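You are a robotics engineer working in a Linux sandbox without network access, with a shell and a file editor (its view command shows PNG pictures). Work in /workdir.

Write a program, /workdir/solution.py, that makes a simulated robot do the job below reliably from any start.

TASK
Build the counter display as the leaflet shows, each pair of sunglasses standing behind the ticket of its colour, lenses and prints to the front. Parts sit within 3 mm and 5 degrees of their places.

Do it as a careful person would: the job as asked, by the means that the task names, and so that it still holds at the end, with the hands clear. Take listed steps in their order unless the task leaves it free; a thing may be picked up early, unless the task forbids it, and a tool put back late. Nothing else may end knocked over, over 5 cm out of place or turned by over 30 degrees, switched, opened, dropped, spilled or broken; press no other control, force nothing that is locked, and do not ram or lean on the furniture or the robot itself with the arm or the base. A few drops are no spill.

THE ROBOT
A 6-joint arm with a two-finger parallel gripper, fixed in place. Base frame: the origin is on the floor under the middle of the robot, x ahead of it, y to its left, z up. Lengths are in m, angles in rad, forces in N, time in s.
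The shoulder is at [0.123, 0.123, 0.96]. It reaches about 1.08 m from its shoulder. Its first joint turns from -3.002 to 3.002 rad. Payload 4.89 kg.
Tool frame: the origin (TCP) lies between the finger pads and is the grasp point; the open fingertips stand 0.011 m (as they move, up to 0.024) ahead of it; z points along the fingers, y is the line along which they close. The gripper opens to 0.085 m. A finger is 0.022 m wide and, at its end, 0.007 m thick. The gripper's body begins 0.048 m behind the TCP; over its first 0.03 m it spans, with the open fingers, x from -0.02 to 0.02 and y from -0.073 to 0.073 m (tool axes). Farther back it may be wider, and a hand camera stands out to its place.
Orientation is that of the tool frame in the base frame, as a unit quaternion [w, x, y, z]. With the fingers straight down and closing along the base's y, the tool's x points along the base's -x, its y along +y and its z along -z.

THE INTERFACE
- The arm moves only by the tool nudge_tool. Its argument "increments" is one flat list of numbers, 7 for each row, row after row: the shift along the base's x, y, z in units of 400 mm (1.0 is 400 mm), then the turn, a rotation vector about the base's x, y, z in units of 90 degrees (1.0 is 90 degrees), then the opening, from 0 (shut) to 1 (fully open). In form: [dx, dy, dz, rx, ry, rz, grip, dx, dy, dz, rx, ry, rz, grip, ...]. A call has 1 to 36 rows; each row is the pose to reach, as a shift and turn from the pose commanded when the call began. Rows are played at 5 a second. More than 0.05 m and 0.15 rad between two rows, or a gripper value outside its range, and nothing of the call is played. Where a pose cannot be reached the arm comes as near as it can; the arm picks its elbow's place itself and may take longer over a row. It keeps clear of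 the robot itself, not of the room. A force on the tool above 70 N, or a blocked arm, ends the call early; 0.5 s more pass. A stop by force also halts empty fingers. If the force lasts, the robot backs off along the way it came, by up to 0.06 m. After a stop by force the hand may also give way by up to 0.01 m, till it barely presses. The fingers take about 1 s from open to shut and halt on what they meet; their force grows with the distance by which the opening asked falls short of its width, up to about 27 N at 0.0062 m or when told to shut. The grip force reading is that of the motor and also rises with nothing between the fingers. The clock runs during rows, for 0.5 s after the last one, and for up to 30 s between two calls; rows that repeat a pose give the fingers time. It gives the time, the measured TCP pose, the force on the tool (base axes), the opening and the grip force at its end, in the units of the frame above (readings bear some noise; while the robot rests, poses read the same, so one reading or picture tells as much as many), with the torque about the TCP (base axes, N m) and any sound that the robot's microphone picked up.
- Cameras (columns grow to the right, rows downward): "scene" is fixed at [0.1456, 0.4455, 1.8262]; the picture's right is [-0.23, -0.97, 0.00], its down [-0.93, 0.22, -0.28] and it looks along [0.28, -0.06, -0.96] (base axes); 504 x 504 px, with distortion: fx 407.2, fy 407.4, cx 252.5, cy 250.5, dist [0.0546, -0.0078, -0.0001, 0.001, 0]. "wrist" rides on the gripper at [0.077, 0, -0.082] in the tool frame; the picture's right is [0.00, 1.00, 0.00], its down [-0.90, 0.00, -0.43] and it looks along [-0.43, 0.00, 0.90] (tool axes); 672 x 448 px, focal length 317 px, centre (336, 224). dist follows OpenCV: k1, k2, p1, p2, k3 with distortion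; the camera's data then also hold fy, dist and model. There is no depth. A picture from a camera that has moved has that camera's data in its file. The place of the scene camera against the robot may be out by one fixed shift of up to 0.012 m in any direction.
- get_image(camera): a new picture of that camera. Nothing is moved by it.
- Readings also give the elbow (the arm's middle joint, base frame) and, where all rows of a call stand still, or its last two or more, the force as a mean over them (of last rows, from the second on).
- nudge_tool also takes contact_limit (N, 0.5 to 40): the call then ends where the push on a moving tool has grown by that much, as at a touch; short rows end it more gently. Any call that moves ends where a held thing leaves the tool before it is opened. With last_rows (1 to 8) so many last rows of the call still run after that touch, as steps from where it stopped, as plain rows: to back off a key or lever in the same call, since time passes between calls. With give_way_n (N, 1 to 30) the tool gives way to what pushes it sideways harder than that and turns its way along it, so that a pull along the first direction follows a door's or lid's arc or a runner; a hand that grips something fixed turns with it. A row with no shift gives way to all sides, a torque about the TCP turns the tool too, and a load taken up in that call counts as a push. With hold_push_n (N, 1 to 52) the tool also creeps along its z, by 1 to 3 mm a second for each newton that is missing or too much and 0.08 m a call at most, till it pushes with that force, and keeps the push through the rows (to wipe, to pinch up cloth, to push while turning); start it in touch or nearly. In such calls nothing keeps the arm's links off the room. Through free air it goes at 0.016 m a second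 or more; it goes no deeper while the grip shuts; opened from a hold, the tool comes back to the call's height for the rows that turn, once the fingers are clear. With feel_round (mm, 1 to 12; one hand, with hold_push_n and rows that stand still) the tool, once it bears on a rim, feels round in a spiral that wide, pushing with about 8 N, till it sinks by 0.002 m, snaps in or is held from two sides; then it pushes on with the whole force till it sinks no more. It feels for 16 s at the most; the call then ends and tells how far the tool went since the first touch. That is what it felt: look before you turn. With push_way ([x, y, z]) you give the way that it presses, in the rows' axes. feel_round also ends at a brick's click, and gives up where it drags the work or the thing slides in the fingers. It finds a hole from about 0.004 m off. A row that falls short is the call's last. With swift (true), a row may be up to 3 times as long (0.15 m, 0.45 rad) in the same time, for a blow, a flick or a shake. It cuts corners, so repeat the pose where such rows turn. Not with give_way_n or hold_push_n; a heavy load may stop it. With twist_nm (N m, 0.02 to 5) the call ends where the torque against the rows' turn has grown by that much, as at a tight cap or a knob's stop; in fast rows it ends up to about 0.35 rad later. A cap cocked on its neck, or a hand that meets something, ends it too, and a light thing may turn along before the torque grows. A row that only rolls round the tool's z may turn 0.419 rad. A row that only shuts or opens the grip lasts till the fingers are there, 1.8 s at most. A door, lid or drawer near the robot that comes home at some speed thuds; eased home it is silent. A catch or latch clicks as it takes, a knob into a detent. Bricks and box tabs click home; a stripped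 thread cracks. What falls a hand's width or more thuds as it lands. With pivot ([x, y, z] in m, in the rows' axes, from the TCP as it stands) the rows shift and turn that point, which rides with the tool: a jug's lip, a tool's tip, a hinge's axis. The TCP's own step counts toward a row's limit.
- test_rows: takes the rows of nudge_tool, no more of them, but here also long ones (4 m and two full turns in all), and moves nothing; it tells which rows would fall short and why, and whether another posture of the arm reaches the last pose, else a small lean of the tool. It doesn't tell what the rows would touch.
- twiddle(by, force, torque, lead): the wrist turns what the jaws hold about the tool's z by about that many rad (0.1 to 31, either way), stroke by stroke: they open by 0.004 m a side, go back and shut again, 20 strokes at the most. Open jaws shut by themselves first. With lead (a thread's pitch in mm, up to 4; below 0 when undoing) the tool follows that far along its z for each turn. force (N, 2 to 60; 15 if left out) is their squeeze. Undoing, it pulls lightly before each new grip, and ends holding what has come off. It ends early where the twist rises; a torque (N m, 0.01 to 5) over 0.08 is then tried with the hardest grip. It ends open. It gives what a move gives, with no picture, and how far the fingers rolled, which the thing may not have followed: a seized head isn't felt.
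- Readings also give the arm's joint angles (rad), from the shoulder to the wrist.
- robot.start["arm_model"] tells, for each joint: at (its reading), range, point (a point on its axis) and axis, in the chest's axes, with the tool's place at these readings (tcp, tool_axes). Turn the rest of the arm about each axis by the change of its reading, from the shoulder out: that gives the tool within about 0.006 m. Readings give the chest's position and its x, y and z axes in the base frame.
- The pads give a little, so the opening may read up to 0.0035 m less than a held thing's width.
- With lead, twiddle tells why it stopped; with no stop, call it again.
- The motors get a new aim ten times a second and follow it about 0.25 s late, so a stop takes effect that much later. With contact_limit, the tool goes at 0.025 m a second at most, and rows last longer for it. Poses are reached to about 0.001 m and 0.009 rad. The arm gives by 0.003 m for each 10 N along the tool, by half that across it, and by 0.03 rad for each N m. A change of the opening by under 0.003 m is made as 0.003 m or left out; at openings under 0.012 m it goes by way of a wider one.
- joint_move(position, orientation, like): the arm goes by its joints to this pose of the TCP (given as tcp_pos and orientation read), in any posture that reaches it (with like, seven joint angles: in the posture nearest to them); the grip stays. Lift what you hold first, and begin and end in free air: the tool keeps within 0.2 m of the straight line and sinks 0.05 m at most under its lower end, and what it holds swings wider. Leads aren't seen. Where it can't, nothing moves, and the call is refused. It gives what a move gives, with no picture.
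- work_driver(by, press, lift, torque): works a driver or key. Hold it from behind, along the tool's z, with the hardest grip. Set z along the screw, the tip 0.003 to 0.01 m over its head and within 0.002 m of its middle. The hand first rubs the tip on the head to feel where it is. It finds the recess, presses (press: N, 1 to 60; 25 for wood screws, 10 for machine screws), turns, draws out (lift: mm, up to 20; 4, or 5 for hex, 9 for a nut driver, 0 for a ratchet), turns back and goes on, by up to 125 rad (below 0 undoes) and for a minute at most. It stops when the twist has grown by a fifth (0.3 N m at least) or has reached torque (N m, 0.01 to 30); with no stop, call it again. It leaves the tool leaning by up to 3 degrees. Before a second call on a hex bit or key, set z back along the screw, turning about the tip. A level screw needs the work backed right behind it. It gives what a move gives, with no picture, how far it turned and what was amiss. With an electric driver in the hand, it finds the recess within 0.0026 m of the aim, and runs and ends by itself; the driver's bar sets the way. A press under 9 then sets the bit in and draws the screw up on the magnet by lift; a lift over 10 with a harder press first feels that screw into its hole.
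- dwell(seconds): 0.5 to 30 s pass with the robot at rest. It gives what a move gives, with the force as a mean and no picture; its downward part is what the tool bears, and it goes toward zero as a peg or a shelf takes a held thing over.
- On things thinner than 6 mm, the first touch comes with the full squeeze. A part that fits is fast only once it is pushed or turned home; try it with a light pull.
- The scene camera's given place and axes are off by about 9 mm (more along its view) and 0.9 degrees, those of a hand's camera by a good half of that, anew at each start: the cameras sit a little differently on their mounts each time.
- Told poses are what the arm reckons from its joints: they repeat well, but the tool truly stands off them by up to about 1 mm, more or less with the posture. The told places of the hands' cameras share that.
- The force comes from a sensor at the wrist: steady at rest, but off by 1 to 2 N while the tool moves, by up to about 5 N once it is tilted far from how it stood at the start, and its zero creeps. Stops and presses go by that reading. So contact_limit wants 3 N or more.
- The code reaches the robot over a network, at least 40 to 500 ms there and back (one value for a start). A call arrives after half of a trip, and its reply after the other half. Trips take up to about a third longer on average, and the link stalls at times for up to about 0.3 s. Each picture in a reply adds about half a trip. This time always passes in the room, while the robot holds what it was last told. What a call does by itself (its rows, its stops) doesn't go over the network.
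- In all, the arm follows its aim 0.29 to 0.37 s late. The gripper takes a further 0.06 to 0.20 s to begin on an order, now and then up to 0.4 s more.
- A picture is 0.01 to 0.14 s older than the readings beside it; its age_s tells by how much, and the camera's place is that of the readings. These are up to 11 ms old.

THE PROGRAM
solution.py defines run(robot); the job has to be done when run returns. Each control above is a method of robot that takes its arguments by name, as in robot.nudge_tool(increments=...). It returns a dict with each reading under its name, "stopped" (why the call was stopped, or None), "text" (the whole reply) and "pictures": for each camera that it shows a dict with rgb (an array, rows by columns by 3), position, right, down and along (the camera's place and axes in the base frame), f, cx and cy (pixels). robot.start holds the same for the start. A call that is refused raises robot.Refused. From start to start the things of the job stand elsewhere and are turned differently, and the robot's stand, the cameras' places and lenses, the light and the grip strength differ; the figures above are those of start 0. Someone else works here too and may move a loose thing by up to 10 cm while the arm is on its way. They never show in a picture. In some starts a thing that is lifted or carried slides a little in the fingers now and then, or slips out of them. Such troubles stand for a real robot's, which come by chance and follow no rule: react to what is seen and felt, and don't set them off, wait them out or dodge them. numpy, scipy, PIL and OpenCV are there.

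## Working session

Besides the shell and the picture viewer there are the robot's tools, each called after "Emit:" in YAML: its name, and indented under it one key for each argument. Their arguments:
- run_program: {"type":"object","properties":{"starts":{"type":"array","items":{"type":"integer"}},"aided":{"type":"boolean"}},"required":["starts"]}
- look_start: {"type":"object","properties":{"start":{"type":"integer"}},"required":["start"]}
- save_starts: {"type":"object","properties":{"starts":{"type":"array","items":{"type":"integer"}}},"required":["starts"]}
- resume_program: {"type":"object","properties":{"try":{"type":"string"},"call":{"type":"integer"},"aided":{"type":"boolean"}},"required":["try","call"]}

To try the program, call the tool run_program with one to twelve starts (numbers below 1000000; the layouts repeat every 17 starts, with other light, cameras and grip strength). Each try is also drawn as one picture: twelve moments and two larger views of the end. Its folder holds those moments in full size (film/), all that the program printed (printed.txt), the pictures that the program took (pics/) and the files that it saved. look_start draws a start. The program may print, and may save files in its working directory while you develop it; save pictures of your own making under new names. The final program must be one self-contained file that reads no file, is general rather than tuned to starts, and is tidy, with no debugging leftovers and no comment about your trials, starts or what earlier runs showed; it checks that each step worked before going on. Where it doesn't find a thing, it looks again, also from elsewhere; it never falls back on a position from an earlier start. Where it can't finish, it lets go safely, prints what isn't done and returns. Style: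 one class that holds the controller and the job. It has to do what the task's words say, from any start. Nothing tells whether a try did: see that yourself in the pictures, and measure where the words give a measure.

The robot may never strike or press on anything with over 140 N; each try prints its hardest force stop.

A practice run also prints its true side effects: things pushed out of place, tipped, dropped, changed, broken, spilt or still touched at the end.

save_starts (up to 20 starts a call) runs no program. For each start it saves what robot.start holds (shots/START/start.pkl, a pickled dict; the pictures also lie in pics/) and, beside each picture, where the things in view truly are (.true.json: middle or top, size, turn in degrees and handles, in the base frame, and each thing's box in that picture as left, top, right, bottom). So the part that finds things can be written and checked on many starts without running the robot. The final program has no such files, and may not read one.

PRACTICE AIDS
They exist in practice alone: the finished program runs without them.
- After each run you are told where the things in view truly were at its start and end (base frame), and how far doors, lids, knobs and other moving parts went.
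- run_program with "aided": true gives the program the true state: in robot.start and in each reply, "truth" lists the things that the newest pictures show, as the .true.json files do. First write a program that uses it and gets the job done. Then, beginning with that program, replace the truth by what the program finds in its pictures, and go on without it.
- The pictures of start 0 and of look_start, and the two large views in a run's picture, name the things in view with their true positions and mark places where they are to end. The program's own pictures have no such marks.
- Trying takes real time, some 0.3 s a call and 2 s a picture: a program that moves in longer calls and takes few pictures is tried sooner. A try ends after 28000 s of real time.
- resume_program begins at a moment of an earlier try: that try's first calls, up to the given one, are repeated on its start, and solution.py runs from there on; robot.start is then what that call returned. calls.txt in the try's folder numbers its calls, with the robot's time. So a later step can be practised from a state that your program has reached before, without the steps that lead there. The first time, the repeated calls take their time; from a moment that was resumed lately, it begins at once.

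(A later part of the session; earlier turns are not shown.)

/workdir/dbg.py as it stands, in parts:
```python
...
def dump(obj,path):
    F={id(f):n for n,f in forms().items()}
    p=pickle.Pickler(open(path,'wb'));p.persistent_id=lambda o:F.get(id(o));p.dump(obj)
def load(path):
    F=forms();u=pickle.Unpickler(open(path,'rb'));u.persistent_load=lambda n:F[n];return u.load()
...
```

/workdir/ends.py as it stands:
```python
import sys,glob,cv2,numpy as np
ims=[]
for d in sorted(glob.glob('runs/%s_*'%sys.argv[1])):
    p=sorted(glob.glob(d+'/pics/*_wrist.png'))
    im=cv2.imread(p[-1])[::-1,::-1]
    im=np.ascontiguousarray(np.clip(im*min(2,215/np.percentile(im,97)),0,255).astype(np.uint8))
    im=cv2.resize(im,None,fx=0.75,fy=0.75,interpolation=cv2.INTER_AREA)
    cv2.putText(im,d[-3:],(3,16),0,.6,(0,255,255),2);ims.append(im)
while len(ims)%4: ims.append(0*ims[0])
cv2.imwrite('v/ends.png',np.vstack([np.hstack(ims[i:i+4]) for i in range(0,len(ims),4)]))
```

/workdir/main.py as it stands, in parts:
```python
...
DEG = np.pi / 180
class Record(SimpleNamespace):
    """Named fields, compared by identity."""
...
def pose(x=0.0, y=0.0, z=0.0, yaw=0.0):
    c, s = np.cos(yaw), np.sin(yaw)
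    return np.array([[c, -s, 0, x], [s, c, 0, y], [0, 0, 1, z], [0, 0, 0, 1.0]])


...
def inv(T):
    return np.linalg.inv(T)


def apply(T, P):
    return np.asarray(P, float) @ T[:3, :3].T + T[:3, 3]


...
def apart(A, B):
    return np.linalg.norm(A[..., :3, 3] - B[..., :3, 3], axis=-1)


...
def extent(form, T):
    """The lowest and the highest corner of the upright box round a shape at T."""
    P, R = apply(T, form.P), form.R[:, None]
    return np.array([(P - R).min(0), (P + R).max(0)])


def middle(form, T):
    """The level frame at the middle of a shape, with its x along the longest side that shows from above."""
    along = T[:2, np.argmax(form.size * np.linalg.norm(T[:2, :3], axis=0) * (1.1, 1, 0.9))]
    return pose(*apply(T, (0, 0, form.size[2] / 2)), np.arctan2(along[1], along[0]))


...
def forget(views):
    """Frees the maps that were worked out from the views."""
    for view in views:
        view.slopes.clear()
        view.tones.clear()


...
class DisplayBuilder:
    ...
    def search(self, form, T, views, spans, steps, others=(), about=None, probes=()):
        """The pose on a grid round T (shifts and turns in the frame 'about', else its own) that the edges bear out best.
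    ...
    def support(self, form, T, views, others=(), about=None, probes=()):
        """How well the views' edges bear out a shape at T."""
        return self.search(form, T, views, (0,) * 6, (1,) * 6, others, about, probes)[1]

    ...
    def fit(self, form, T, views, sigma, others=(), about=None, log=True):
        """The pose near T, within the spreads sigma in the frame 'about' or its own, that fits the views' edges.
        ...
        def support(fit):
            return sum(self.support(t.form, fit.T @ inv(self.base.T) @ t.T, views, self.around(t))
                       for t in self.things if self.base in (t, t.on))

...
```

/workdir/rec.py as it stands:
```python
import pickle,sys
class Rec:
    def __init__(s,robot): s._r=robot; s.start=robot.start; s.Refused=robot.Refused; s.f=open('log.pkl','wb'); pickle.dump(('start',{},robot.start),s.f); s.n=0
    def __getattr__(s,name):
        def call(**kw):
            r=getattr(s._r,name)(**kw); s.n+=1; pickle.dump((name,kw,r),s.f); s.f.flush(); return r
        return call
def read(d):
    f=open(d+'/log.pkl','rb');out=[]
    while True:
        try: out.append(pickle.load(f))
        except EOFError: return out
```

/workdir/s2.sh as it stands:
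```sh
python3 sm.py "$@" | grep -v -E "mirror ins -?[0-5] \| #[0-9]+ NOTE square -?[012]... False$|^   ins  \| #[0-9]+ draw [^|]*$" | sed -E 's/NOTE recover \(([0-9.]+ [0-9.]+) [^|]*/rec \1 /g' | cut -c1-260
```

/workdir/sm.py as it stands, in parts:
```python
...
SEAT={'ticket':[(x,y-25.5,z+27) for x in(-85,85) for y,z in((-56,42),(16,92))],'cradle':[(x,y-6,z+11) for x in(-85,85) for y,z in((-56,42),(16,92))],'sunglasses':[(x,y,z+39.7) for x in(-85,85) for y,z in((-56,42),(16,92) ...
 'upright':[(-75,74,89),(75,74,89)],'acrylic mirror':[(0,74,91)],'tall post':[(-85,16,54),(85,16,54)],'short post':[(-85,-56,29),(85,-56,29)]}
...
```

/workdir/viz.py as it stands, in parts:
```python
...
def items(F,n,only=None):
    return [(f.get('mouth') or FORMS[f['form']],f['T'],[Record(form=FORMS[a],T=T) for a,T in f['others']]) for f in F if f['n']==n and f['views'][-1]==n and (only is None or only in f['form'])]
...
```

Emit:
run_program:
  starts: [196,197,198,199,200,201,202,203,204,205]
  aided: true

```text
start 196: the program ran to its end; ended at 1156 s after 559 calls; force stops 0; side effects: none; picture: runs/083_start196/film.png
truly, at the start (base frame, m): display base middle [0.552, 0.587, 0.751], turned -48.0 degrees; short post middle [0.942, 0.313, 0.763], turned -117.0 degrees; display cradle middle [0.202, 0.607, 0.751], turned 132.0 degrees; blue ticket middle [0.392, 0.375, 0.757], turned -45.0 degrees; blue sunglasses middle [0.688, 0.342, 0.764], turned -58.0 degrees; short post middle [0.994, 0.278, 0.763], turned -79.0 degrees; display cradle middle [0.233, 0.697, 0.751], turned -40.0 degrees; yellow ticket middle [0.349, 0.417, 0.757], turned -45.0 degrees; yellow sunglasses middle [0.806, 0.418, 0.764], turned -73.0 degrees; tall post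 middle [0.781, 0.18, 0.794], turned -45.0 degrees; display cradle middle [0.306, 0.742, 0.751], turned -48.0 degrees; pink ticket middle [0.307, 0.459, 0.757], turned -45.0 degrees; pink sunglasses middle [0.589, 0.217, 0.764], turned 159.0 degrees; tall post middle [0.817, 0.216, 0.794], turned -45.0 degrees; display cradle middle [0.384, 0.823, 0.751], turned 100.0 degrees; green ticket middle [0.435, 0.333, 0.757], turned -45.0 degrees
truly, at the end (base frame, m): display base middle [0.552, 0.587, 0.751], turned -48.0 degrees; display cradle middle [0.503, 0.657, 0.843], turned -48.0 degrees; blue ticket middle [0.434, 0.597, 0.809], turned -48.0 degrees; blue sunglasses middle [0.454, 0.614, 0.822], turned -50.0 degrees; display cradle middle [0.562, 0.482, 0.793], turned -48.0 degrees; yellow ticket middle [0.547, 0.468, 0.808], turned -48.0 degrees; yellow sunglasses middle [0.565, 0.486, 0.822], turned -50.0 degrees; tall post middle [0.508, 0.661, 0.794], turned -48.0 degrees; display cradle middle [0.617, 0.53, 0.843], turned -48.0 degrees; pink ticket middle [0.488, 0.644, 0.859], turned -49.0 degrees; pink sunglasses middle [0.507, 0.661, 0.872], turned -50.0 degrees; tall post middle [0.621, 0.534, 0.794], turned 132.0 degrees; display cradle middle [0.449, 0.61, 0.793], turned -48.0 degrees; green ticket middle [0.602, 0.517, 0.859], turned -48.0 degrees; green sunglasses middle [0.621, 0.533, 0.872], turned -48.0 degrees; grooved upright middle [0.558, 0.691, 0.829], turned 132.0 degrees

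start 197: the program ran to its end; ended at 1579 s after 767 calls; force stops 0; side effects: none; picture: runs/083_start197/film.png
truly, at the start (base frame, m): display base middle [0.543, 0.598, 0.751], turned -39.0 degrees; short post middle [0.818, 0.159, 0.763], turned -46.0 degrees; display cradle middle [0.109, 0.665, 0.751], turned -51.0 degrees; blue ticket middle [0.327, 0.468, 0.757], turned -46.0 degrees; blue sunglasses middle [0.72, 0.357, 0.764], turned -36.0 degrees; short post middle [0.88, 0.328, 0.763], turned 59.0 degrees; display cradle middle [0.201, 0.724, 0.751], turned -50.0 degrees; yellow ticket middle [0.285, 0.511, 0.757], turned -46.0 degrees; yellow sunglasses middle [0.808, 0.476, 0.764], turned -68.0 degrees; tall post middle [0.716, 0.184, 0.794], turned -43.0 degrees; display cradle middle [0.319, 0.786, 0.751], turned -64.0 degrees; pink ticket middle [0.243, 0.554, 0.757], turned -46.0 degrees; pink sunglasses middle [0.539, 0.254, 0.764], turned 124.0 degrees; tall post middle [0.751, 0.22, 0.794], turned -43.0 degrees; display cradle middle [0.385, 0.886, 0.751], turned 134.0 degrees; green ticket middle [0.369, 0.425, 0.757], turned -46.0 degrees
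truly, at the end (base frame, m): display base middle [0.543, 0.598, 0.751], turned -39.0 degrees; display cradle middle [0.569, 0.497, 0.793], turned -39.0 degrees; blue ticket middle [0.425, 0.59, 0.809], turned -39.0 degrees; blue sunglasses middle [0.442, 0.609, 0.822], turned -39.0 degrees; display cradle middle [0.438, 0.605, 0.793], turned -39.0 degrees; yellow ticket middle [0.557, 0.481, 0.809], turned -40.0 degrees; yellow sunglasses middle [0.573, 0.502, 0.822], turned -40.0 degrees; tall post middle [0.487, 0.664, 0.794], turned -39.0 degrees; display cradle middle [0.615, 0.552, 0.843], turned -39.0 degrees; pink ticket middle [0.471, 0.645, 0.859], turned -39.0 degrees; pink sunglasses middle [0.487, 0.665, 0.872], turned -41.0 degrees; tall post middle [0.619, 0.556, 0.794], turned -129.0 degrees; display cradle middle [0.483, 0.66, 0.843], turned -39.0 degrees; green ticket middle [0.603, 0.537, 0.859], turned -39.0 degrees; green sunglasses middle [0.619, 0.556, 0.872], turned -39.0 degrees; grooved upright middle [0.531, 0.703, 0.829], turned 141.0 degrees
Setback in step 3: the header is no longer where it was.
Setback in step 3: the header does not sit right.
Setback in step 3: the header did not go into its seat.
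Setback in step 5: the cradle left the fingers.

start 198: the program ran to its end; ended at 1342 s after 654 calls; force stops 0; side effects: none; picture: runs/083_start198/film.png
truly, at the start (base frame, m): display base middle [0.532, 0.659, 0.751], turned 140.0 degrees; short post middle [0.84, 0.194, 0.763], turned -2.0 degrees; display cradle middle [0.223, 0.644, 0.751], turned -58.0 degrees; blue ticket middle [0.39, 0.454, 0.757], turned -47.0 degrees; blue sunglasses middle [0.738, 0.392, 0.764], turned -48.0 degrees; short post middle [0.883, 0.528, 0.763], turned 107.0 degrees; display cradle middle [0.238, 0.761, 0.751], turned -45.0 degrees; yellow ticket middle [0.349, 0.498, 0.757], turned -47.0 degrees; yellow sunglasses middle [0.766, 0.469, 0.764], turned 120.0 degrees; tall post middle [0.765, 0.237, 0.794], turned -43.0 degrees; display cradle middle [0.299, 0.823, 0.751], turned -45.0 degrees; pink ticket middle [0.308, 0.542, 0.757], turned -47.0 degrees; pink sunglasses middle [0.58, 0.32, 0.764], turned 127.0 degrees; tall post middle [0.8, 0.273, 0.794], turned -43.0 degrees; display cradle middle [0.389, 0.918, 0.751], turned 117.0 degrees; green ticket middle [0.431, 0.411, 0.757], turned -47.0 degrees
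truly, at the end (base frame, m): display base middle [0.532, 0.659, 0.751], turned 140.0 degrees; display cradle middle [0.507, 0.761, 0.793], turned 140.0 degrees; blue ticket middle [0.65, 0.666, 0.809], turned 140.0 degrees; blue sunglasses middle [0.633, 0.646, 0.822], turned 139.0 degrees; display cradle middle [0.59, 0.596, 0.843], turned 140.0 degrees; yellow ticket middle [0.52, 0.776, 0.809], turned 140.0 degrees; yellow sunglasses middle [0.503, 0.756, 0.822], turned 138.0 degrees; tall post middle [0.586, 0.592, 0.794], turned 50.0 degrees; display cradle middle [0.46, 0.705, 0.843], turned 140.0 degrees; pink ticket middle [0.603, 0.612, 0.859], turned 140.0 degrees; pink sunglasses middle [0.586, 0.591, 0.872], turned 139.0 degrees; display cradle middle [0.637, 0.651, 0.793], turned 140.0 degrees; green ticket middle [0.473, 0.721, 0.859], turned 140.0 degrees; green sunglasses middle [0.457, 0.702, 0.872], turned 140.0 degrees; grooved upright middle [0.541, 0.554, 0.829], turned 140.0 degrees; grooved upright middle [0.427, 0.651, 0.829], turned -40.0 degrees
Setback in step 8: the sunglasses does not sit right.

start 199: the program ran to its end; ended at 1385 s after 584 calls; force stops 0; side effects: none; picture: runs/083_start199/film.png
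truly, at the start (base frame, m): display base middle [0.437, 0.607, 0.751], turned -47.0 degrees; short post middle [0.763, 0.182, 0.763], turned -108.0 degrees; display cradle middle [0.051, 0.692, 0.751], turned -52.0 degrees; blue ticket middle [0.278, 0.445, 0.757], turned -43.0 degrees; blue sunglasses middle [0.597, 0.369, 0.764], turned -22.0 degrees; short post middle [0.444, 0.393, 0.763], turned -118.0 degrees; display cradle middle [0.129, 0.742, 0.751], turned -49.0 degrees; yellow ticket middle [0.234, 0.486, 0.757], turned -43.0 degrees; yellow sunglasses middle [0.704, 0.435, 0.764], turned -23.0 degrees; tall post middle [0.665, 0.219, 0.794], turned -46.0 degrees; display cradle middle [0.193, 0.787, 0.751], turned -45.0 degrees; pink ticket middle [0.19, 0.527, 0.757], turned -43.0 degrees; pink sunglasses middle [0.399, 0.307, 0.764], turned 93.0 degrees; tall post middle [0.701, 0.254, 0.794], turned -46.0 degrees; display cradle middle [0.276, 0.844, 0.751], turned 115.0 degrees; green ticket middle [0.322, 0.405, 0.757], turned -43.0 degrees
truly, at the end (base frame, m): display base middle [0.437, 0.607, 0.751], turned -47.0 degrees; display cradle middle [0.503, 0.552, 0.843], turned -47.0 degrees; blue ticket middle [0.32, 0.614, 0.809], turned -47.0 degrees; blue sunglasses middle [0.339, 0.632, 0.822], turned -49.0 degrees; display cradle middle [0.45, 0.504, 0.793], turned -47.0 degrees; yellow ticket middle [0.436, 0.49, 0.809], turned -47.0 degrees; yellow sunglasses middle [0.455, 0.507, 0.822], turned -48.0 degrees; tall post middle [0.391, 0.68, 0.794], turned -47.0 degrees; display cradle middle [0.386, 0.676, 0.843], turned -47.0 degrees; pink ticket middle [0.372, 0.662, 0.859], turned -47.0 degrees; pink sunglasses middle [0.391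, 0.68, 0.872], turned -49.0 degrees; tall post middle [0.507, 0.556, 0.794], turned 43.0 degrees; display cradle middle [0.335, 0.627, 0.793], turned -47.0 degrees; green ticket middle [0.488, 0.538, 0.859], turned -46.0 degrees; green sunglasses middle [0.508, 0.556, 0.872], turned -47.0 degrees; grooved upright middle [0.44, 0.712, 0.829], turned 133.0 degrees
Setback in step 8: the sunglasses is no longer where it was.

start 200: the program ran to its end; ended at 1226 s after 591 calls; force stops 0; side effects: none; picture: runs/083_start200/film.png
truly, at the start (base frame, m): display base middle [0.477, 0.572, 0.751], turned -48.0 degrees; short post middle [0.739, 0.068, 0.763], turned 55.0 degrees; display cradle middle [0.083, 0.643, 0.751], turned 117.0 degrees; blue ticket middle [0.298, 0.389, 0.757], turned -42.0 degrees; blue sunglasses middle [0.621, 0.315, 0.764], turned -43.0 degrees; short post middle [0.564, 0.157, 0.763], turned -75.0 degrees; display cradle middle [0.167, 0.69, 0.751], turned -45.0 degrees; yellow ticket middle [0.254, 0.429, 0.757], turned -42.0 degrees; yellow sunglasses middle [0.672, 0.397, 0.764], turned -85.0 degrees; tall post middle [0.742, 0.208, 0.794], turned -37.0 degrees; display cradle middle [0.232, 0.772, 0.751], turned -28.0 degrees; pink ticket middle [0.209, 0.469, 0.757], turned -42.0 degrees; pink sunglasses middle [0.511, 0.242, 0.764], turned -13.0 degrees; tall post middle [0.772, 0.248, 0.794], turned -37.0 degrees; display cradle middle [0.395, 0.892, 0.751], turned 12.0 degrees; green ticket middle [0.343, 0.348, 0.757], turned -42.0 degrees
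truly, at the end (base frame, m): display base middle [0.477, 0.572, 0.751], turned -48.0 degrees; display cradle middle [0.489, 0.468, 0.793], turned -48.0 degrees; blue ticket middle [0.36, 0.581, 0.809], turned -48.0 degrees; blue sunglasses middle [0.379, 0.597, 0.822], turned -48.0 degrees; display cradle middle [0.542, 0.516, 0.843], turned -48.0 degrees; yellow ticket middle [0.474, 0.454, 0.809], turned -48.0 degrees; yellow sunglasses middle [0.493, 0.472, 0.822], turned -47.0 degrees; tall post middle [0.432, 0.646, 0.794], turned -48.0 degrees; display cradle middle [0.375, 0.594, 0.793], turned -48.0 degrees; pink ticket middle [0.414, 0.629, 0.859], turned -48.0 degrees; pink sunglasses middle [0.433, 0.645, 0.872], turned -48.0 degrees; tall post middle [0.547, 0.52, 0.794], turned 42.0 degrees; display cradle middle [0.428, 0.642, 0.843], turned -48.0 degrees; green ticket middle [0.528, 0.503, 0.859], turned -48.0 degrees; green sunglasses middle [0.547, 0.52, 0.872], turned -48.0 degrees; grooved upright middle [0.481, 0.677, 0.829], turned 132.0 degrees

start 201: the program ran to its end; ended at 1168 s after 574 calls; force stops 0; side effects: none; picture: runs/083_start201/film.png
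truly, at the start (base frame, m): display base middle [0.531, 0.53, 0.751], turned -46.0 degrees; short post middle [0.527, 0.288, 0.763], turned -130.0 degrees; display cradle middle [0.173, 0.561, 0.751], turned -37.0 degrees; blue ticket middle [0.371, 0.369, 0.757], turned -38.0 degrees; blue sunglasses middle [0.696, 0.298, 0.764], turned -26.0 degrees; short post middle [0.868, 0.197, 0.763], turned -109.0 degrees; display cradle middle [0.237, 0.634, 0.751], turned -47.0 degrees; yellow ticket middle [0.324, 0.406, 0.757], turned -38.0 degrees; yellow sunglasses middle [0.822, 0.433, 0.764], turned -73.0 degrees; tall post middle [0.754, 0.165, 0.794], turned -44.0 degrees; display cradle middle [0.297, 0.731, 0.751], turned -53.0 degrees; pink ticket middle [0.277, 0.444, 0.757], turned -38.0 degrees; pink sunglasses middle [0.569, 0.142, 0.764], turned -63.0 degrees; tall post middle [0.789, 0.201, 0.794], turned -44.0 degrees; display cradle middle [0.313, 0.832, 0.751], turned 138.0 degrees; green ticket middle [0.418, 0.332, 0.757], turned -38.0 degrees
truly, at the end (base frame, m): display base middle [0.531, 0.53, 0.751], turned -46.0 degrees; display cradle middle [0.547, 0.426, 0.793], turned -45.0 degrees; blue ticket middle [0.414, 0.534, 0.809], turned -46.0 degrees; blue sunglasses middle [0.431, 0.552, 0.822], turned -47.0 degrees; display cradle middle [0.427, 0.548, 0.793], turned -46.0 degrees; yellow ticket middle [0.533, 0.412, 0.809], turned -45.0 degrees; yellow sunglasses middle [0.552, 0.431, 0.822], turned -46.0 degrees; tall post middle [0.483, 0.601, 0.794], turned -46.0 degrees; display cradle middle [0.598, 0.476, 0.843], turned -46.0 degrees; pink ticket middle [0.464, 0.584, 0.859], turned -46.0 degrees; pink sunglasses middle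 [0.484, 0.6, 0.872], turned -46.0 degrees; tall post middle [0.602, 0.48, 0.794], turned 44.0 degrees; display cradle middle [0.479, 0.598, 0.843], turned -46.0 degrees; green ticket middle [0.584, 0.463, 0.859], turned -45.0 degrees; green sunglasses middle [0.603, 0.48, 0.872], turned -45.0 degrees; grooved upright middle [0.532, 0.635, 0.829], turned 134.0 degrees

start 202: the program ran to its end; ended at 1478 s after 685 calls; force stops 0; side effects: none; picture: runs/083_start202/film.png
truly, at the start (base frame, m): display base middle [0.45, 0.611, 0.751], turned -46.0 degrees; short post middle [0.822, 0.219, 0.763], turned -115.0 degrees; display cradle middle [0.081, 0.673, 0.751], turned -43.0 degrees; blue ticket middle [0.3, 0.418, 0.757], turned -48.0 degrees; blue sunglasses middle [0.577, 0.363, 0.764], turned -41.0 degrees; short post middle [0.483, 0.387, 0.763], turned -14.0 degrees; display cradle middle [0.128, 0.738, 0.751], turned -44.0 degrees; yellow ticket middle [0.26, 0.463, 0.757], turned -48.0 degrees; yellow sunglasses middle [0.676, 0.391, 0.764], turned -53.0 degrees; tall post middle [0.687, 0.229, 0.794], turned -47.0 degrees; display cradle middle [0.203, 0.784, 0.751], turned -52.0 degrees; pink ticket middle [0.22, 0.508, 0.757], turned -48.0 degrees; pink sunglasses middle [0.528, 0.238, 0.764], turned -37.0 degrees; tall post middle [0.723, 0.263, 0.794], turned -47.0 degrees; display cradle middle [0.322, 0.974, 0.751], turned -133.0 degrees; green ticket middle [0.34, 0.374, 0.757], turned -48.0 degrees
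truly, at the end (base frame, m): display base middle [0.45, 0.611, 0.751], turned -46.0 degrees; display cradle middle [0.399, 0.68, 0.843], turned -46.0 degrees; blue ticket middle [0.332, 0.616, 0.809], turned -46.0 degrees; blue sunglasses middle [0.351, 0.634, 0.822], turned -47.0 degrees; display cradle middle [0.346, 0.63, 0.793], turned -46.0 degrees; yellow ticket middle [0.452, 0.493, 0.809], turned -45.0 degrees; yellow sunglasses middle [0.47, 0.512, 0.822], turned -47.0 degrees; tall post middle [0.403, 0.684, 0.794], turned -46.0 degrees; display cradle middle [0.466, 0.507, 0.793], turned -45.0 degrees; pink ticket middle [0.385, 0.666, 0.859], turned -46.0 degrees; pink sunglasses middle [0.404, 0.683, 0.872], turned -48.0 degrees; tall post middle [0.521, 0.561, 0.794], turned 44.0 degrees; display cradle middle [0.517, 0.557, 0.843], turned -46.0 degrees; green ticket middle [0.503, 0.544, 0.859], turned -46.0 degrees; green sunglasses middle [0.521, 0.561, 0.872], turned -46.0 degrees; grooved upright middle [0.452, 0.717, 0.829], turned 134.0 degrees
Setback in step 7: the ticket left the fingers.
Setback in step 8: the sunglasses does not sit right.

start 203: the program ran to its end; ended at 1361 s after 587 calls; force stops 0; side effects: none; picture: runs/083_start203/film.png
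truly, at the start (base frame, m): display base middle [0.599, 0.517, 0.751], turned -43.0 degrees; short post middle [0.571, 0.264, 0.763], turned 147.0 degrees; display cradle middle [0.177, 0.605, 0.751], turned -56.0 degrees; blue ticket middle [0.446, 0.334, 0.757], turned -42.0 degrees; blue sunglasses middle [0.782, 0.287, 0.764], turned -32.0 degrees; short post middle [0.96, 0.367, 0.763], turned 149.0 degrees; display cradle middle [0.284, 0.625, 0.751], turned -39.0 degrees; yellow ticket middle [0.401, 0.374, 0.757], turned -42.0 degrees; yellow sunglasses middle [0.879, 0.436, 0.764], turned -51.0 degrees; tall post middle [0.894, 0.21, 0.794], turned -42.0 degrees; display cradle middle [0.341, 0.713, 0.751], turned -37.0 degrees; pink ticket middle [0.356, 0.414, 0.757], turned -42.0 degrees; pink sunglasses middle [0.614, 0.15, 0.764], turned -52.0 degrees; tall post middle [0.927, 0.248, 0.794], turned -42.0 degrees; display cradle middle [0.458, 0.778, 0.751], turned 124.0 degrees; green ticket middle [0.491, 0.294, 0.757], turned -42.0 degrees
truly, at the end (base frame, m): display base middle [0.599, 0.517, 0.751], turned -43.0 degrees; display cradle middle [0.668, 0.466, 0.843], turned -43.0 degrees; blue ticket middle [0.48, 0.516, 0.809], turned -44.0 degrees; blue sunglasses middle [0.499, 0.535, 0.822], turned -44.0 degrees; display cradle middle [0.494, 0.53, 0.793], turned -43.0 degrees; yellow ticket middle [0.604, 0.399, 0.808], turned -43.0 degrees; yellow sunglasses middle [0.622, 0.416, 0.822], turned -45.0 degrees; tall post middle [0.548, 0.587, 0.794], turned -43.0 degrees; display cradle middle [0.544, 0.584, 0.843], turned -43.0 degrees; pink ticket middle [0.531, 0.569, 0.859], turned -43.0 degrees; pink sunglasses middle [0.548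, 0.587, 0.872], turned -44.0 degrees; tall post middle [0.672, 0.47, 0.794], turned 47.0 degrees; display cradle middle [0.618, 0.413, 0.793], turned -43.0 degrees; green ticket middle [0.654, 0.452, 0.859], turned -44.0 degrees; green sunglasses middle [0.673, 0.471, 0.872], turned -43.0 degrees; grooved upright middle [0.594, 0.622, 0.829], turned -43.0 degrees
Setback in step 8: the sunglasses does not sit right.

start 204: the program ran to its end; ended at 1119 s after 571 calls; force stops 0; side effects: none; picture: runs/083_start204/film.png
truly, at the start (base frame, m): display base middle [0.502, 0.636, 0.751], turned -45.0 degrees; short post middle [0.904, 0.445, 0.763], turned 64.0 degrees; display cradle middle [0.144, 0.652, 0.751], turned 128.0 degrees; blue ticket middle [0.368, 0.41, 0.757], turned -52.0 degrees; blue sunglasses middle [0.699, 0.359, 0.764], turned -47.0 degrees; short post middle [0.495, 0.35, 0.763], turned 111.0 degrees; display cradle middle [0.191, 0.722, 0.751], turned -44.0 degrees; yellow ticket middle [0.331, 0.457, 0.757], turned -52.0 degrees; yellow sunglasses middle [0.725, 0.448, 0.764], turned -24.0 degrees; tall post middle [0.77, 0.206, 0.794], turned -39.0 degrees; display cradle middle [0.264, 0.787, 0.751], turned -45.0 degrees; pink ticket middle [0.294, 0.504, 0.757], turned -52.0 degrees; pink sunglasses middle [0.594, 0.216, 0.764], turned 106.0 degrees; tall post middle [0.802, 0.245, 0.794], turned -39.0 degrees; display cradle middle [0.376, 0.881, 0.751], turned 63.0 degrees; green ticket middle [0.405, 0.363, 0.757], turned -52.0 degrees
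truly, at the end (base frame, m): display base middle [0.502, 0.636, 0.751], turned -45.0 degrees; display cradle middle [0.398, 0.652, 0.793], turned -46.0 degrees; blue ticket middle [0.383, 0.638, 0.808], turned -46.0 degrees; blue sunglasses middle [0.401, 0.656, 0.822], turned -47.0 degrees; display cradle middle [0.518, 0.532, 0.793], turned -46.0 degrees; yellow ticket middle [0.503, 0.519, 0.809], turned -46.0 degrees; yellow sunglasses middle [0.522, 0.537, 0.822], turned -47.0 degrees; tall post middle [0.454, 0.707, 0.794], turned -45.0 degrees; display cradle middle [0.569, 0.583, 0.843], turned -46.0 degrees; pink ticket middle [0.435, 0.69, 0.859], turned -45.0 degrees; pink sunglasses middle [0.455, 0.707, 0.872], turned -47.0 degrees; tall post middle [0.573, 0.587, 0.794], turned 44.0 degrees; display cradle middle [0.449, 0.704, 0.843], turned -46.0 degrees; green ticket middle [0.555, 0.569, 0.859], turned -46.0 degrees; green sunglasses middle [0.573, 0.587, 0.872], turned -45.0 degrees; grooved upright middle [0.502, 0.741, 0.829], turned 134.0 degrees

start 205: the program ran to its end; ended at 1437 s after 685 calls; force stops 0; side effects: none; picture: runs/083_start205/film.png
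truly, at the start (base frame, m): display base middle [0.661, 0.541, 0.751], turned -48.0 degrees; short post middle [0.916, 0.009, 0.763], turned -103.0 degrees; display cradle middle [0.294, 0.584, 0.751], turned 142.0 degrees; blue ticket middle [0.557, 0.323, 0.757], turned -38.0 degrees; blue sunglasses middle [0.861, 0.281, 0.764], turned -44.0 degrees; short post middle [0.83, 0.162, 0.763], turned -104.0 degrees; display cradle middle [0.349, 0.692, 0.751], turned -41.0 degrees; yellow ticket middle [0.51, 0.36, 0.757], turned -38.0 degrees; yellow sunglasses middle [0.944, 0.339, 0.764], turned -15.0 degrees; tall post middle [0.897, 0.12, 0.794], turned -42.0 degrees; display cradle middle [0.462, 0.748, 0.751], turned -55.0 degrees; pink ticket middle [0.463, 0.397, 0.757], turned -38.0 degrees; pink sunglasses middle [0.677, 0.16, 0.764], turned -47.0 degrees; tall post middle [0.93, 0.157, 0.794], turned -42.0 degrees; display cradle middle [0.478, 0.928, 0.751], turned -32.0 degrees; green ticket middle [0.604, 0.286, 0.757], turned -38.0 degrees
truly, at the end (base frame, m): display base middle [0.639, 0.521, 0.751], turned -48.0 degrees; display cradle middle [0.65, 0.417, 0.793], turned -48.0 degrees; blue ticket middle [0.522, 0.53, 0.809], turned -48.0 degrees; blue sunglasses middle [0.542, 0.548, 0.822], turned -49.0 degrees; display cradle middle [0.589, 0.591, 0.843], turned -48.0 degrees; yellow ticket middle [0.636, 0.404, 0.809], turned -48.0 degrees; yellow sunglasses middle [0.655, 0.423, 0.822], turned -50.0 degrees; tall post middle [0.593, 0.595, 0.794], turned -48.0 degrees; display cradle middle [0.536, 0.543, 0.793], turned -48.0 degrees; pink ticket middle [0.575, 0.578, 0.859], turned -48.0 degrees; pink sunglasses middle [0.595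, 0.597, 0.872], turned -50.0 degrees; tall post middle [0.708, 0.469, 0.794], turned 43.0 degrees; display cradle middle [0.703, 0.465, 0.843], turned -48.0 degrees; green ticket middle [0.689, 0.452, 0.859], turned -48.0 degrees; green sunglasses middle [0.709, 0.469, 0.872], turned -48.0 degrees; grooved upright middle [0.643, 0.627, 0.829], turned -48.0 degrees
Setback in step 8: the sunglasses does not sit right.
Setback in step 8: the sunglasses does not sit right.
```

```bash
cd /workdir; sh s2.sh 083 | grep -v "ins [0-9] [0-9] | $" | head -70
```

```text
== 083_start196 
  truth n=15 bad=0 
== 083_start197 
  #118 header ins  | #124 SETBACK the header is no longer where it was
  #124 header ins 3 | #126 moved? header None 0.31 358 0.51 67.7 | #150 placed header 541 (0.46 0.37 [0.32 0.05 -0.03] [0.03 -0.04 0.13]) (0.62 0.54 [5.50 2.11 2.60] [7.73 -5.40 0.59]) | #150 SETBACK the header does not sit right
  #150 header ins 9 9 10 9 9 10 9 10 9 | #288 SETBACK the header did not go into its seat
  #293 header ins -2 | #300 NOTE ends header 20.0 0.73 0.21 | #300 rec 0.87 0.69 
  #421 cradle ins  | #432 SETBACK the cradle left the fingers
  #432 cradle ins 0 | #439 rec 0.86 0.72 
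  #682 sunglasses yellow ins 2 | #694 slid x3.0 z-0.5 r-3 g0.80
  truth n=15 bad=0 
== 083_start198 
  #217 short post ins 0 | #240 travel 250 240 -3.23 [19.0 20.9]
  #540 sunglasses green ins 3 | #567 placed sunglasses 1077 (0.63 0.47 [2.03 -0.78 -0.01] [1.02 -0.08 0.33]) (0.64 0.46 [2.12 -0.85 0.02] [0.83 0.07 0.35]) | #567 SETBACK the sunglasses does not sit right
  #567 sunglasses green ins 2 | #596 NOTE final sunglasses blue [-85.0 -56.3]
  #596 sunglasses blue ins 2 | #624 NOTE final sunglasses blue [-85.0 -56.3]
  truth n=15 bad=0 
== 083_start199 
  #62 upright ins 1 | #64 NOTE ends post rack 12.0 0.50 0.10
  #488 sunglasses yellow ins  | #492 SETBACK the sunglasses is no longer where it was
  #492 sunglasses yellow ins 2 | #499 rec 0.62 0.53 | #505 rec 0.70 0.57 | #515 slid x-4.1 z-0.2 r2 g0.83
  truth n=15 bad=0 
== 083_start200 
  #534 sunglasses green ins 2 | #563 NOTE final sunglasses pink [-85.0 15.7]
  truth n=15 bad=0 
== 083_start201 
  #165 tall post ins 0 | #167 moved? sunglasses pink 0.35 635 0.42 1.74
  #513 sunglasses pink ins 1 | #520 rec 0.72 0.54 
  truth n=15 bad=0 
== 083_start202 
  #423 ticket green ins  | #437 SETBACK the ticket left the fingers
  #437 ticket green ins  | #444 rec 0.92 0.63 | #450 rec 0.88 0.67 | #454 NOTE stand up 58.4 [0.00 0.00 1.00] [-217.7 -210.9] [[-0.00 -0.83
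  #522 ticket green ins 7 | #529 rec 0.87 0.61 
  #587 sunglasses yellow ins 3 | #610 placed sunglasses 1255 (0.79 0.50 [-0.35 2.20 -0.19] [-0.84 -0.06 -2.82]) (0.78 0.50 [-0.35 2.20 -0.18] [-0.82 -0.07 -2.83]) | #610 SETBACK the sunglasses does not sit right
  truth n=15 bad=0 
== 083_start203 
  #62 upright ins 1 | #64 NOTE ends post rack 18.0 0.57 0.14
  #456 sunglasses blue ins 2 | #482 placed sunglasses 1220 (0.79 0.50 [-1.07 1.90 -0.27] [-1.04 -0.07 -1.94]) (0.79 0.52 [-1.07 1.87 -0.29] [-1.16 -0.04 -1.93]) | #482 SETBACK the sunglasses does not sit right
  truth n=15 bad=0 
== 083_start204 
  truth n=15 bad=0 
== 083_start205 
  #180 tall post ins -1 | #182 NOTE ends post rack 17.0 0.47 0.15
  #323 cradle ins -0 | #325 draw [-56.6 -92.0 -0.15] 30.1
  #444 ticket green ins 7 6 | #481 NOTE final ticket green [85.0 -9.50]
  #481 ticket green ins  | #488 rec 0.62 0.60 
  #572 sunglasses green ins 2 | #601 NOTE final sunglasses pink [-85.0 15.7]
  #601 sunglasses pink ins 2 | #622 placed sunglasses 1110 (0.74 0.44 [1.22 1.61 -0.38] [-1.21 -0.19 -1.69]) (0.75 0.43 [1.16 1.66 -0.21] [-0.89 -0.10 -1.66]) | #622 SETBACK the sunglasses does not sit right
  #622 sunglasses pink ins 2 | #652 NOTE final sunglasses pink [-85.0 15.7]
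  #652 sunglasses pink ins 2 | #676 placed sunglasses 1219 (0.74 0.44 [-0.14 2.54 -0.66] [-2.12 -0.09 -2.24]) (0.74 0.45 [-0.14 2.59 -0.57] [-2.01 -0.09 -2.25]) | #676 SETBACK the sunglasses does not sit right
  truth n=15 bad=1 yellow sunglasses [-1.  2.  0.] yaw-2 tilt0
```

```bash
cd /workdir && cat > gstat.py <<'E'
import sys,glob,numpy as np,rec,pickle,os
from main import pose,apply,inv,DEG
from sm import SEAT
np.set_printoptions(suppress=True,precision=2,linewidth=200)
rows={}
for d in [d for a in sys.argv[1:] for d in sorted(glob.glob('runs/'+a+'*'))]:
    c=d+'/last.pkl'
    if not os.path.exists(c): pickle.dump([r.get('truth') for a,k,r in rec.read(d)[-14:]],open(c,'wb'))
    seen={};B=None
    for tr in pickle.load(open(c,'rb')):
        tr=tr or [];tr=tr['things'] if isinstance(tr,dict) else tr
        for t in tr:
            if 'display base' in t['name']: B=pose(t['centre'][0]*1000,t['centre'][1]*1000,740,t['yaw']*DEG);by=t['yaw']
        for t in tr:
            for k in ('sunglasses','ticket','cradle'):
                if k in t['name'] and B is not None:
                    e=apply(inv(B),np.array(t['centre'])*1000)-np.array(SEAT[k]);i=np.argmin(np.linalg.norm(e,axis=1))
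                    if np.linalg.norm(e[i])<8: seen[k,i]=np.r_[e[i],(t['yaw']-by+180)%360-180]
    for k,v in seen.items(): rows.setdefault(k,[]).append(v)
for k in sorted(rows):
    v=np.array(rows[k]);print(k[0],SEAT[k[0]][k[1]][:2],len(v),'mean',v.mean(0),'sd',v.std(0),'max',np.sort(np.linalg.norm(v[:,:3],axis=1))[-3:])
print(t)
E
python3 gstat.py 078 081 082 083; python3 ends.py 083
```

```text
cradle (-85, -62) 31 mean [-0.19  0.55  0.    0.03] sd [0.67 0.56 0.   0.47] max [1.48 1.5  1.69]
cradle (-85, 10) 31 mean [-0.09  0.3   0.   -0.03] sd [0.46 0.66 0.   0.47] max [1.25 1.32 1.75]
cradle (85, -62) 31 mean [-0.07  0.37  0.   -0.06] sd [0.56 0.69 0.   0.44] max [1.5  1.57 1.57]
cradle (85, 10) 31 mean [0.14 0.4  0.   0.  ] sd [0.37 0.64 0.   0.44] max [1.25 1.42 1.63]
sunglasses (-85, -56) 31 mean [-0.24  0.62  0.3  -1.16] sd [0.54 0.78 0.   0.72] max [1.68 2.   2.07]
sunglasses (-85, 16) 31 mean [ 0.49  0.41  0.3  -1.13] sd [0.8  0.88 0.   0.66] max [2.28 2.34 2.36]
sunglasses (85, -56) 31 mean [-0.19  0.69  0.3  -1.06] sd [0.7  1.12 0.   0.95] max [2.41 2.49 2.76]
sunglasses (85, 16) 1 mean [ 0.44 -0.59  0.3   0.  ] sd [0. 0. 0. 0.] max [0.79]
ticket (-85, -81.5) 31 mean [-0.22  0.37 -0.03  0.  ] sd [0.81 0.63 0.18 0.51] max [1.69 1.69 1.96]
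ticket (-85, -9.5) 31 mean [ 0.06  0.25  0.   -0.03] sd [0.48 0.68 0.   0.47] max [1.25 1.5  1.55]
ticket (85, -81.5) 31 mean [-0.02  0.13 -0.06 -0.06] sd [0.74 0.79 0.25 0.56] max [1.72 1.92 2.1 ]
ticket (85, -9.5) 30 mean [ 0.04  0.26 -0.03  0.07] sd [0.55 0.72 0.18 0.57] max [1.36 1.4  1.93]
{'name': 'green ticket', 'centre': [0.689, 0.452, 0.859], 'size': [0.036, 0.003, 0.024], 'yaw': -48.0, 'tilt': 0, 'foot_top_z': [0.847, 0.871]}
```

```bash
cd /workdir && sed -n '/^#118/,/^#175/p' runs/083_start197/dbg.txt | grep -v "travel\|align" | cut -c1-200 | head -40; python3 - <<'E'
import rec,numpy as np
L=rec.read('runs/083_start197');last=None
for n,(a,k,r) in enumerate(L[:330]):
    tr=r.get('truth') or [];tr=tr['things'] if isinstance(tr,dict) else tr
    for t in tr:
        if 'header' in t['name'] and (t['centre'],t['yaw'])!=last and (n<160 or n>285): last=(t['centre'],t['yaw']);print(n,last,t['tilt'])
E
```

```text
#118 base 0.84 625 [-0.64 -0.10 -0.25] -0.02
#118 placed mirror 418 (0.78 0.60 [-0.98 -0.31 0.47] [-0.06 -0.33 0.01]) (0.78 0.60 [-0.98 -0.31 0.47] [-0.06 -0.33 0.01])
#118 ===== header None [0.00 74.0 162.0]
#122 lettering header None 102.0 22.0 False
#122 grasp 5.34 [0.00 0.00 33.0] 0.00 48.0
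#124 pregrasp 0.29 228 [3.09 -3.78 -0.01] [-0.00 0.00 -0.90]
#124 SETBACK the header is no longer where it was
#124 ===== header None [0.00 74.0 162.0]
#126 moved? header None 0.31 358 0.51 67.7
#128 lettering header None 80.0 23.0 True
#128 grasp 9.87 [0.00 0.00 48.0] 0.00 48.0
#130 pregrasp 0.78 211 [2.89 1.59 -0.16] [0.00 0.00 -0.41]
#133 gripped 26.0 26.0 [-0.10 -0.40 -0.30] [-0.78 0.47 0.38]
#134 anchor 0.78 139 [0.00 0.45 -0.00] -0.00
#136 held header  (0.43 0.80 [0.00 -0.01 0.20] 0.01) 
#138 held header  (0.40 0.79 [-0.00 -0.03 0.24] -0.00) 
#140 held header  (0.39 0.76 [-0.00 -0.03 0.26] -0.01) 
#140 base 0.88 193 [-0.13 0.72 0.31] 0.06
#140 carrier upright 0.81 214 [0.51 0.25 -0.13] [-0.05 0.08 0.17]
#140 carrier upright 0.89 28 [0.41 0.03 0.03] [-0.16 0.02 -0.17]
#143   move stopped in row 15: the force on the tool changed by as much  [0.18 -0.30 8.97] gap 26.0 F [-0.80 -0.10 -0.10] ()
#143 push on 2.97 [0.84 0.04]
#144   move stopped in row 9: the force on the tool changed by as much a [-0.20 0.00 8.97] gap 26.0 F [-1.10 -0.10 0.10] ()
#144 push on 2.97 [0.59 0.19]
#145   move stopped in row 8: the force on the tool changed by as much a [-0.70 -0.10 9.07] gap 26.0 F [0.10 0.00 0.00] ()
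#145 insert (0 0) 3.07 [0.10 0.00 0.00] [0.08 -0.55 3.06]
#150 base 0.72 548 [-0.06 -0.40 -0.12] -0.01
#150 placed header 541 (0.46 0.37 [0.32 0.05 -0.03] [0.03 -0.04 0.13]) (0.62 0.54 [5.50 2.11 2.60] [7.73 -5.40 0.59])
#150 NOTE askew
#150 SETBACK the header does not sit right
#150 ===== header None [0.00 74.0 162.0]
#150 grasp 4.81 [0.00 0.00 33.0] 0.00 48.0
#152 pregrasp 0.86 319 [0.21 0.47 0.20] [0.15 -0.06 -0.05]
#155 gripped 26.0 26.0 [-0.40 0.20 -0.30] [-0.08 0.24 0.54]
#156 anchor 0.82 125 [-0.13 0.63 0.02] -0.01
#158 held header  (0.52 0.82 [0.01 -0.01 -0.35] -0.08) 
#160 held header  (0.46 0.83 [0.00 -0.07 -1.18] 0.04) 
#162 held header  (0.45 0.81 [-0.00 -0.07 -1.26] 0.06) 
#162 base 0.94 191 [0.20 0.51 0.13] 0.04
#162 carrier upright 0.78 235 [0.20 0.05 -0.02] [-0.12 0.10 0.31]
```

```bash
cd /workdir && python3 viz.py runs/083_start197 1 3 126 130 134 140 148 150
```

```text
(no output)
```

View /workdir/v/a.png

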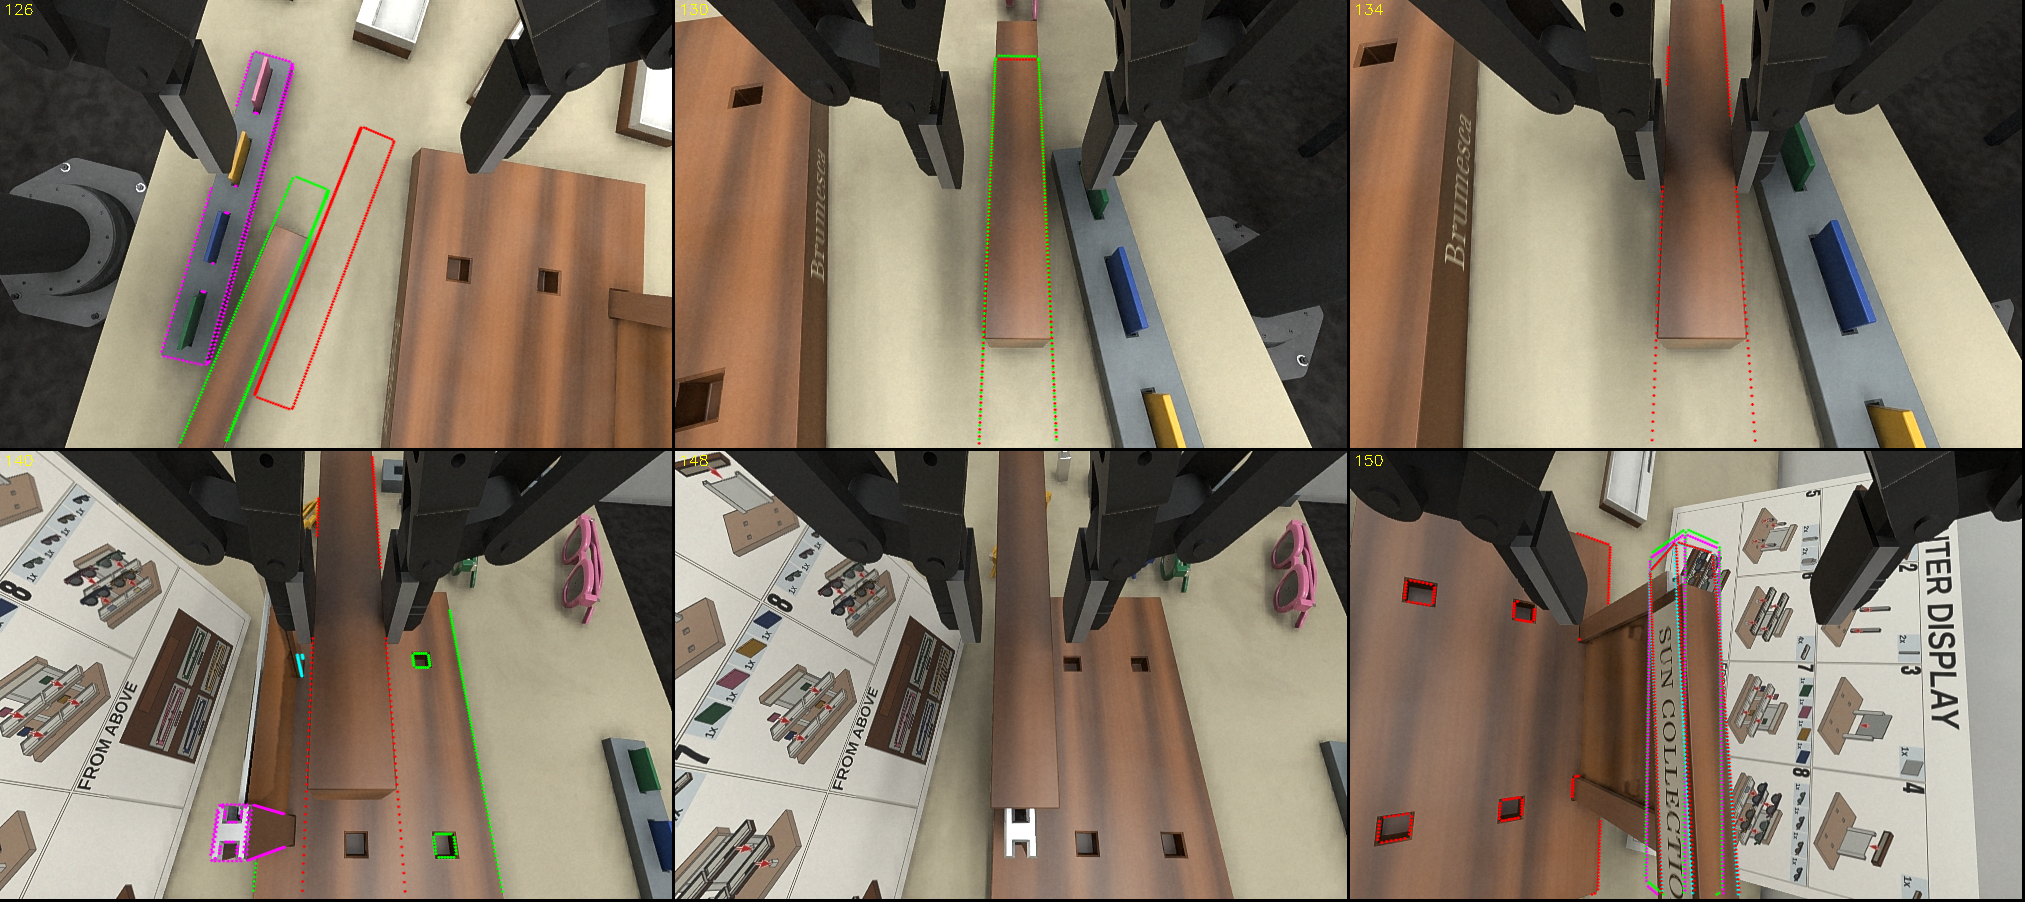

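```bash
cd /workdir && cat > en2.py <<'E'
import sys,glob,numpy as np,viz,main
from main import *
from multiprocessing import Pool
def one(d):
    c,V,F,L=viz.load(d);out=[];done=set();n=0
    for f in F[::-1]:
        form=viz.FORMS[f['form']]
        if form.name not in('header','cradle','post rack','ticket rack','mirror stand','sunglasses') or f['good']<0.45 or f['count']<20 or abs(f['T'][2,3]-740)>3 or f['n']<60: continue
        key=(f['n'],form.name,tuple((f['T'][:2,3]/6).round()))
        if key in done: continue
        done.add(key)
        views=[V[k] for k in f['views']];others=[Record(form=viz.FORMS[a],T=T) for a,T in f['others']];T=f['T']
        about,probes=middle(form,T),[(2,0,0,0,0,0)]
        if extent(form,inv(about)@T)[1,0]<=75: continue
        n+=1
        U,w=c.search(form,T,views,(48,0,0,0,0,0),(1,)*6,others,about,probes);far=apart(U,T);gain=w-c.support(form,T,views,others,about,probes)
        if far>20 and gain>0.05:
            g=c.fit(form,U,views,(2,2,0.3,0,0,0.02),others,middle(form,U))
            out.append('%s #%d %s far %.0f gain %.2f good %.2f->%.2f n %d'%(d[5:],f['n'],form.name,far,gain,f['good'],g.good,f['count']))
        forget(views)
    return n,out
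if __name__=='__main__':
    R=Pool(3).map(one,sorted(glob.glob('runs/08[23]_*')))
    print(sum(n for n,_ in R))
    for n,o in R:
        for l in o: print(l)
E
nproc; time python3 en2.py | head -70; grep -A3 "NOTE ends post rack" runs/082_start186/dbg.txt | cut -c1-160
```

```text
2
705
082_start189 #138 header far 48 gain 0.05 good 0.94->0.58 n 130
082_start192 #66 post rack far 24 gain 0.16 good 0.49->0.48 n 177
082_start193 #64 post rack far 24 gain 0.14 good 0.52->0.49 n 176
083_start197 #134 header far 47 gain 0.14 good 0.78->0.59 n 139
083_start197 #130 header far 34 gain 0.32 good 0.78->0.97 n 211
083_start197 #130 header far 37 gain 0.32 good 0.78->0.97 n 207
083_start197 #126 header far 37 gain 0.15 good 0.51->0.74 n 310
083_start197 #65 post rack far 25 gain 0.19 good 0.56->0.53 n 190
083_start198 #66 post rack far 24 gain 0.12 good 0.49->0.47 n 191
083_start199 #64 post rack far 36 gain 0.09 good 0.53->0.48 n 176
083_start199 #64 post rack far 24 gain 0.19 good 0.50->0.47 n 184
083_start204 #61 post rack far 23 gain 0.15 good 0.52->0.51 n 187
083_start205 #182 post rack far 35 gain 0.18 good 0.47->0.49 n 209
083_start205 #157 post rack far 27 gain 0.12 good 0.51->0.48 n 134
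#66 NOTE ends post rack 18.0 0.52 0.14
#66 grasp 7.62 [0.00 6.53 156.5] 32.0 42.0
#66 travel None 0 13.7 [60.0 31.7]
#68 pregrasp 0.90 255 [2.03 -0.62 -0.02] [-0.05 -0.67 0.01]
real	0m29.444s
user	0m41.895s
sys	0m9.959s
```

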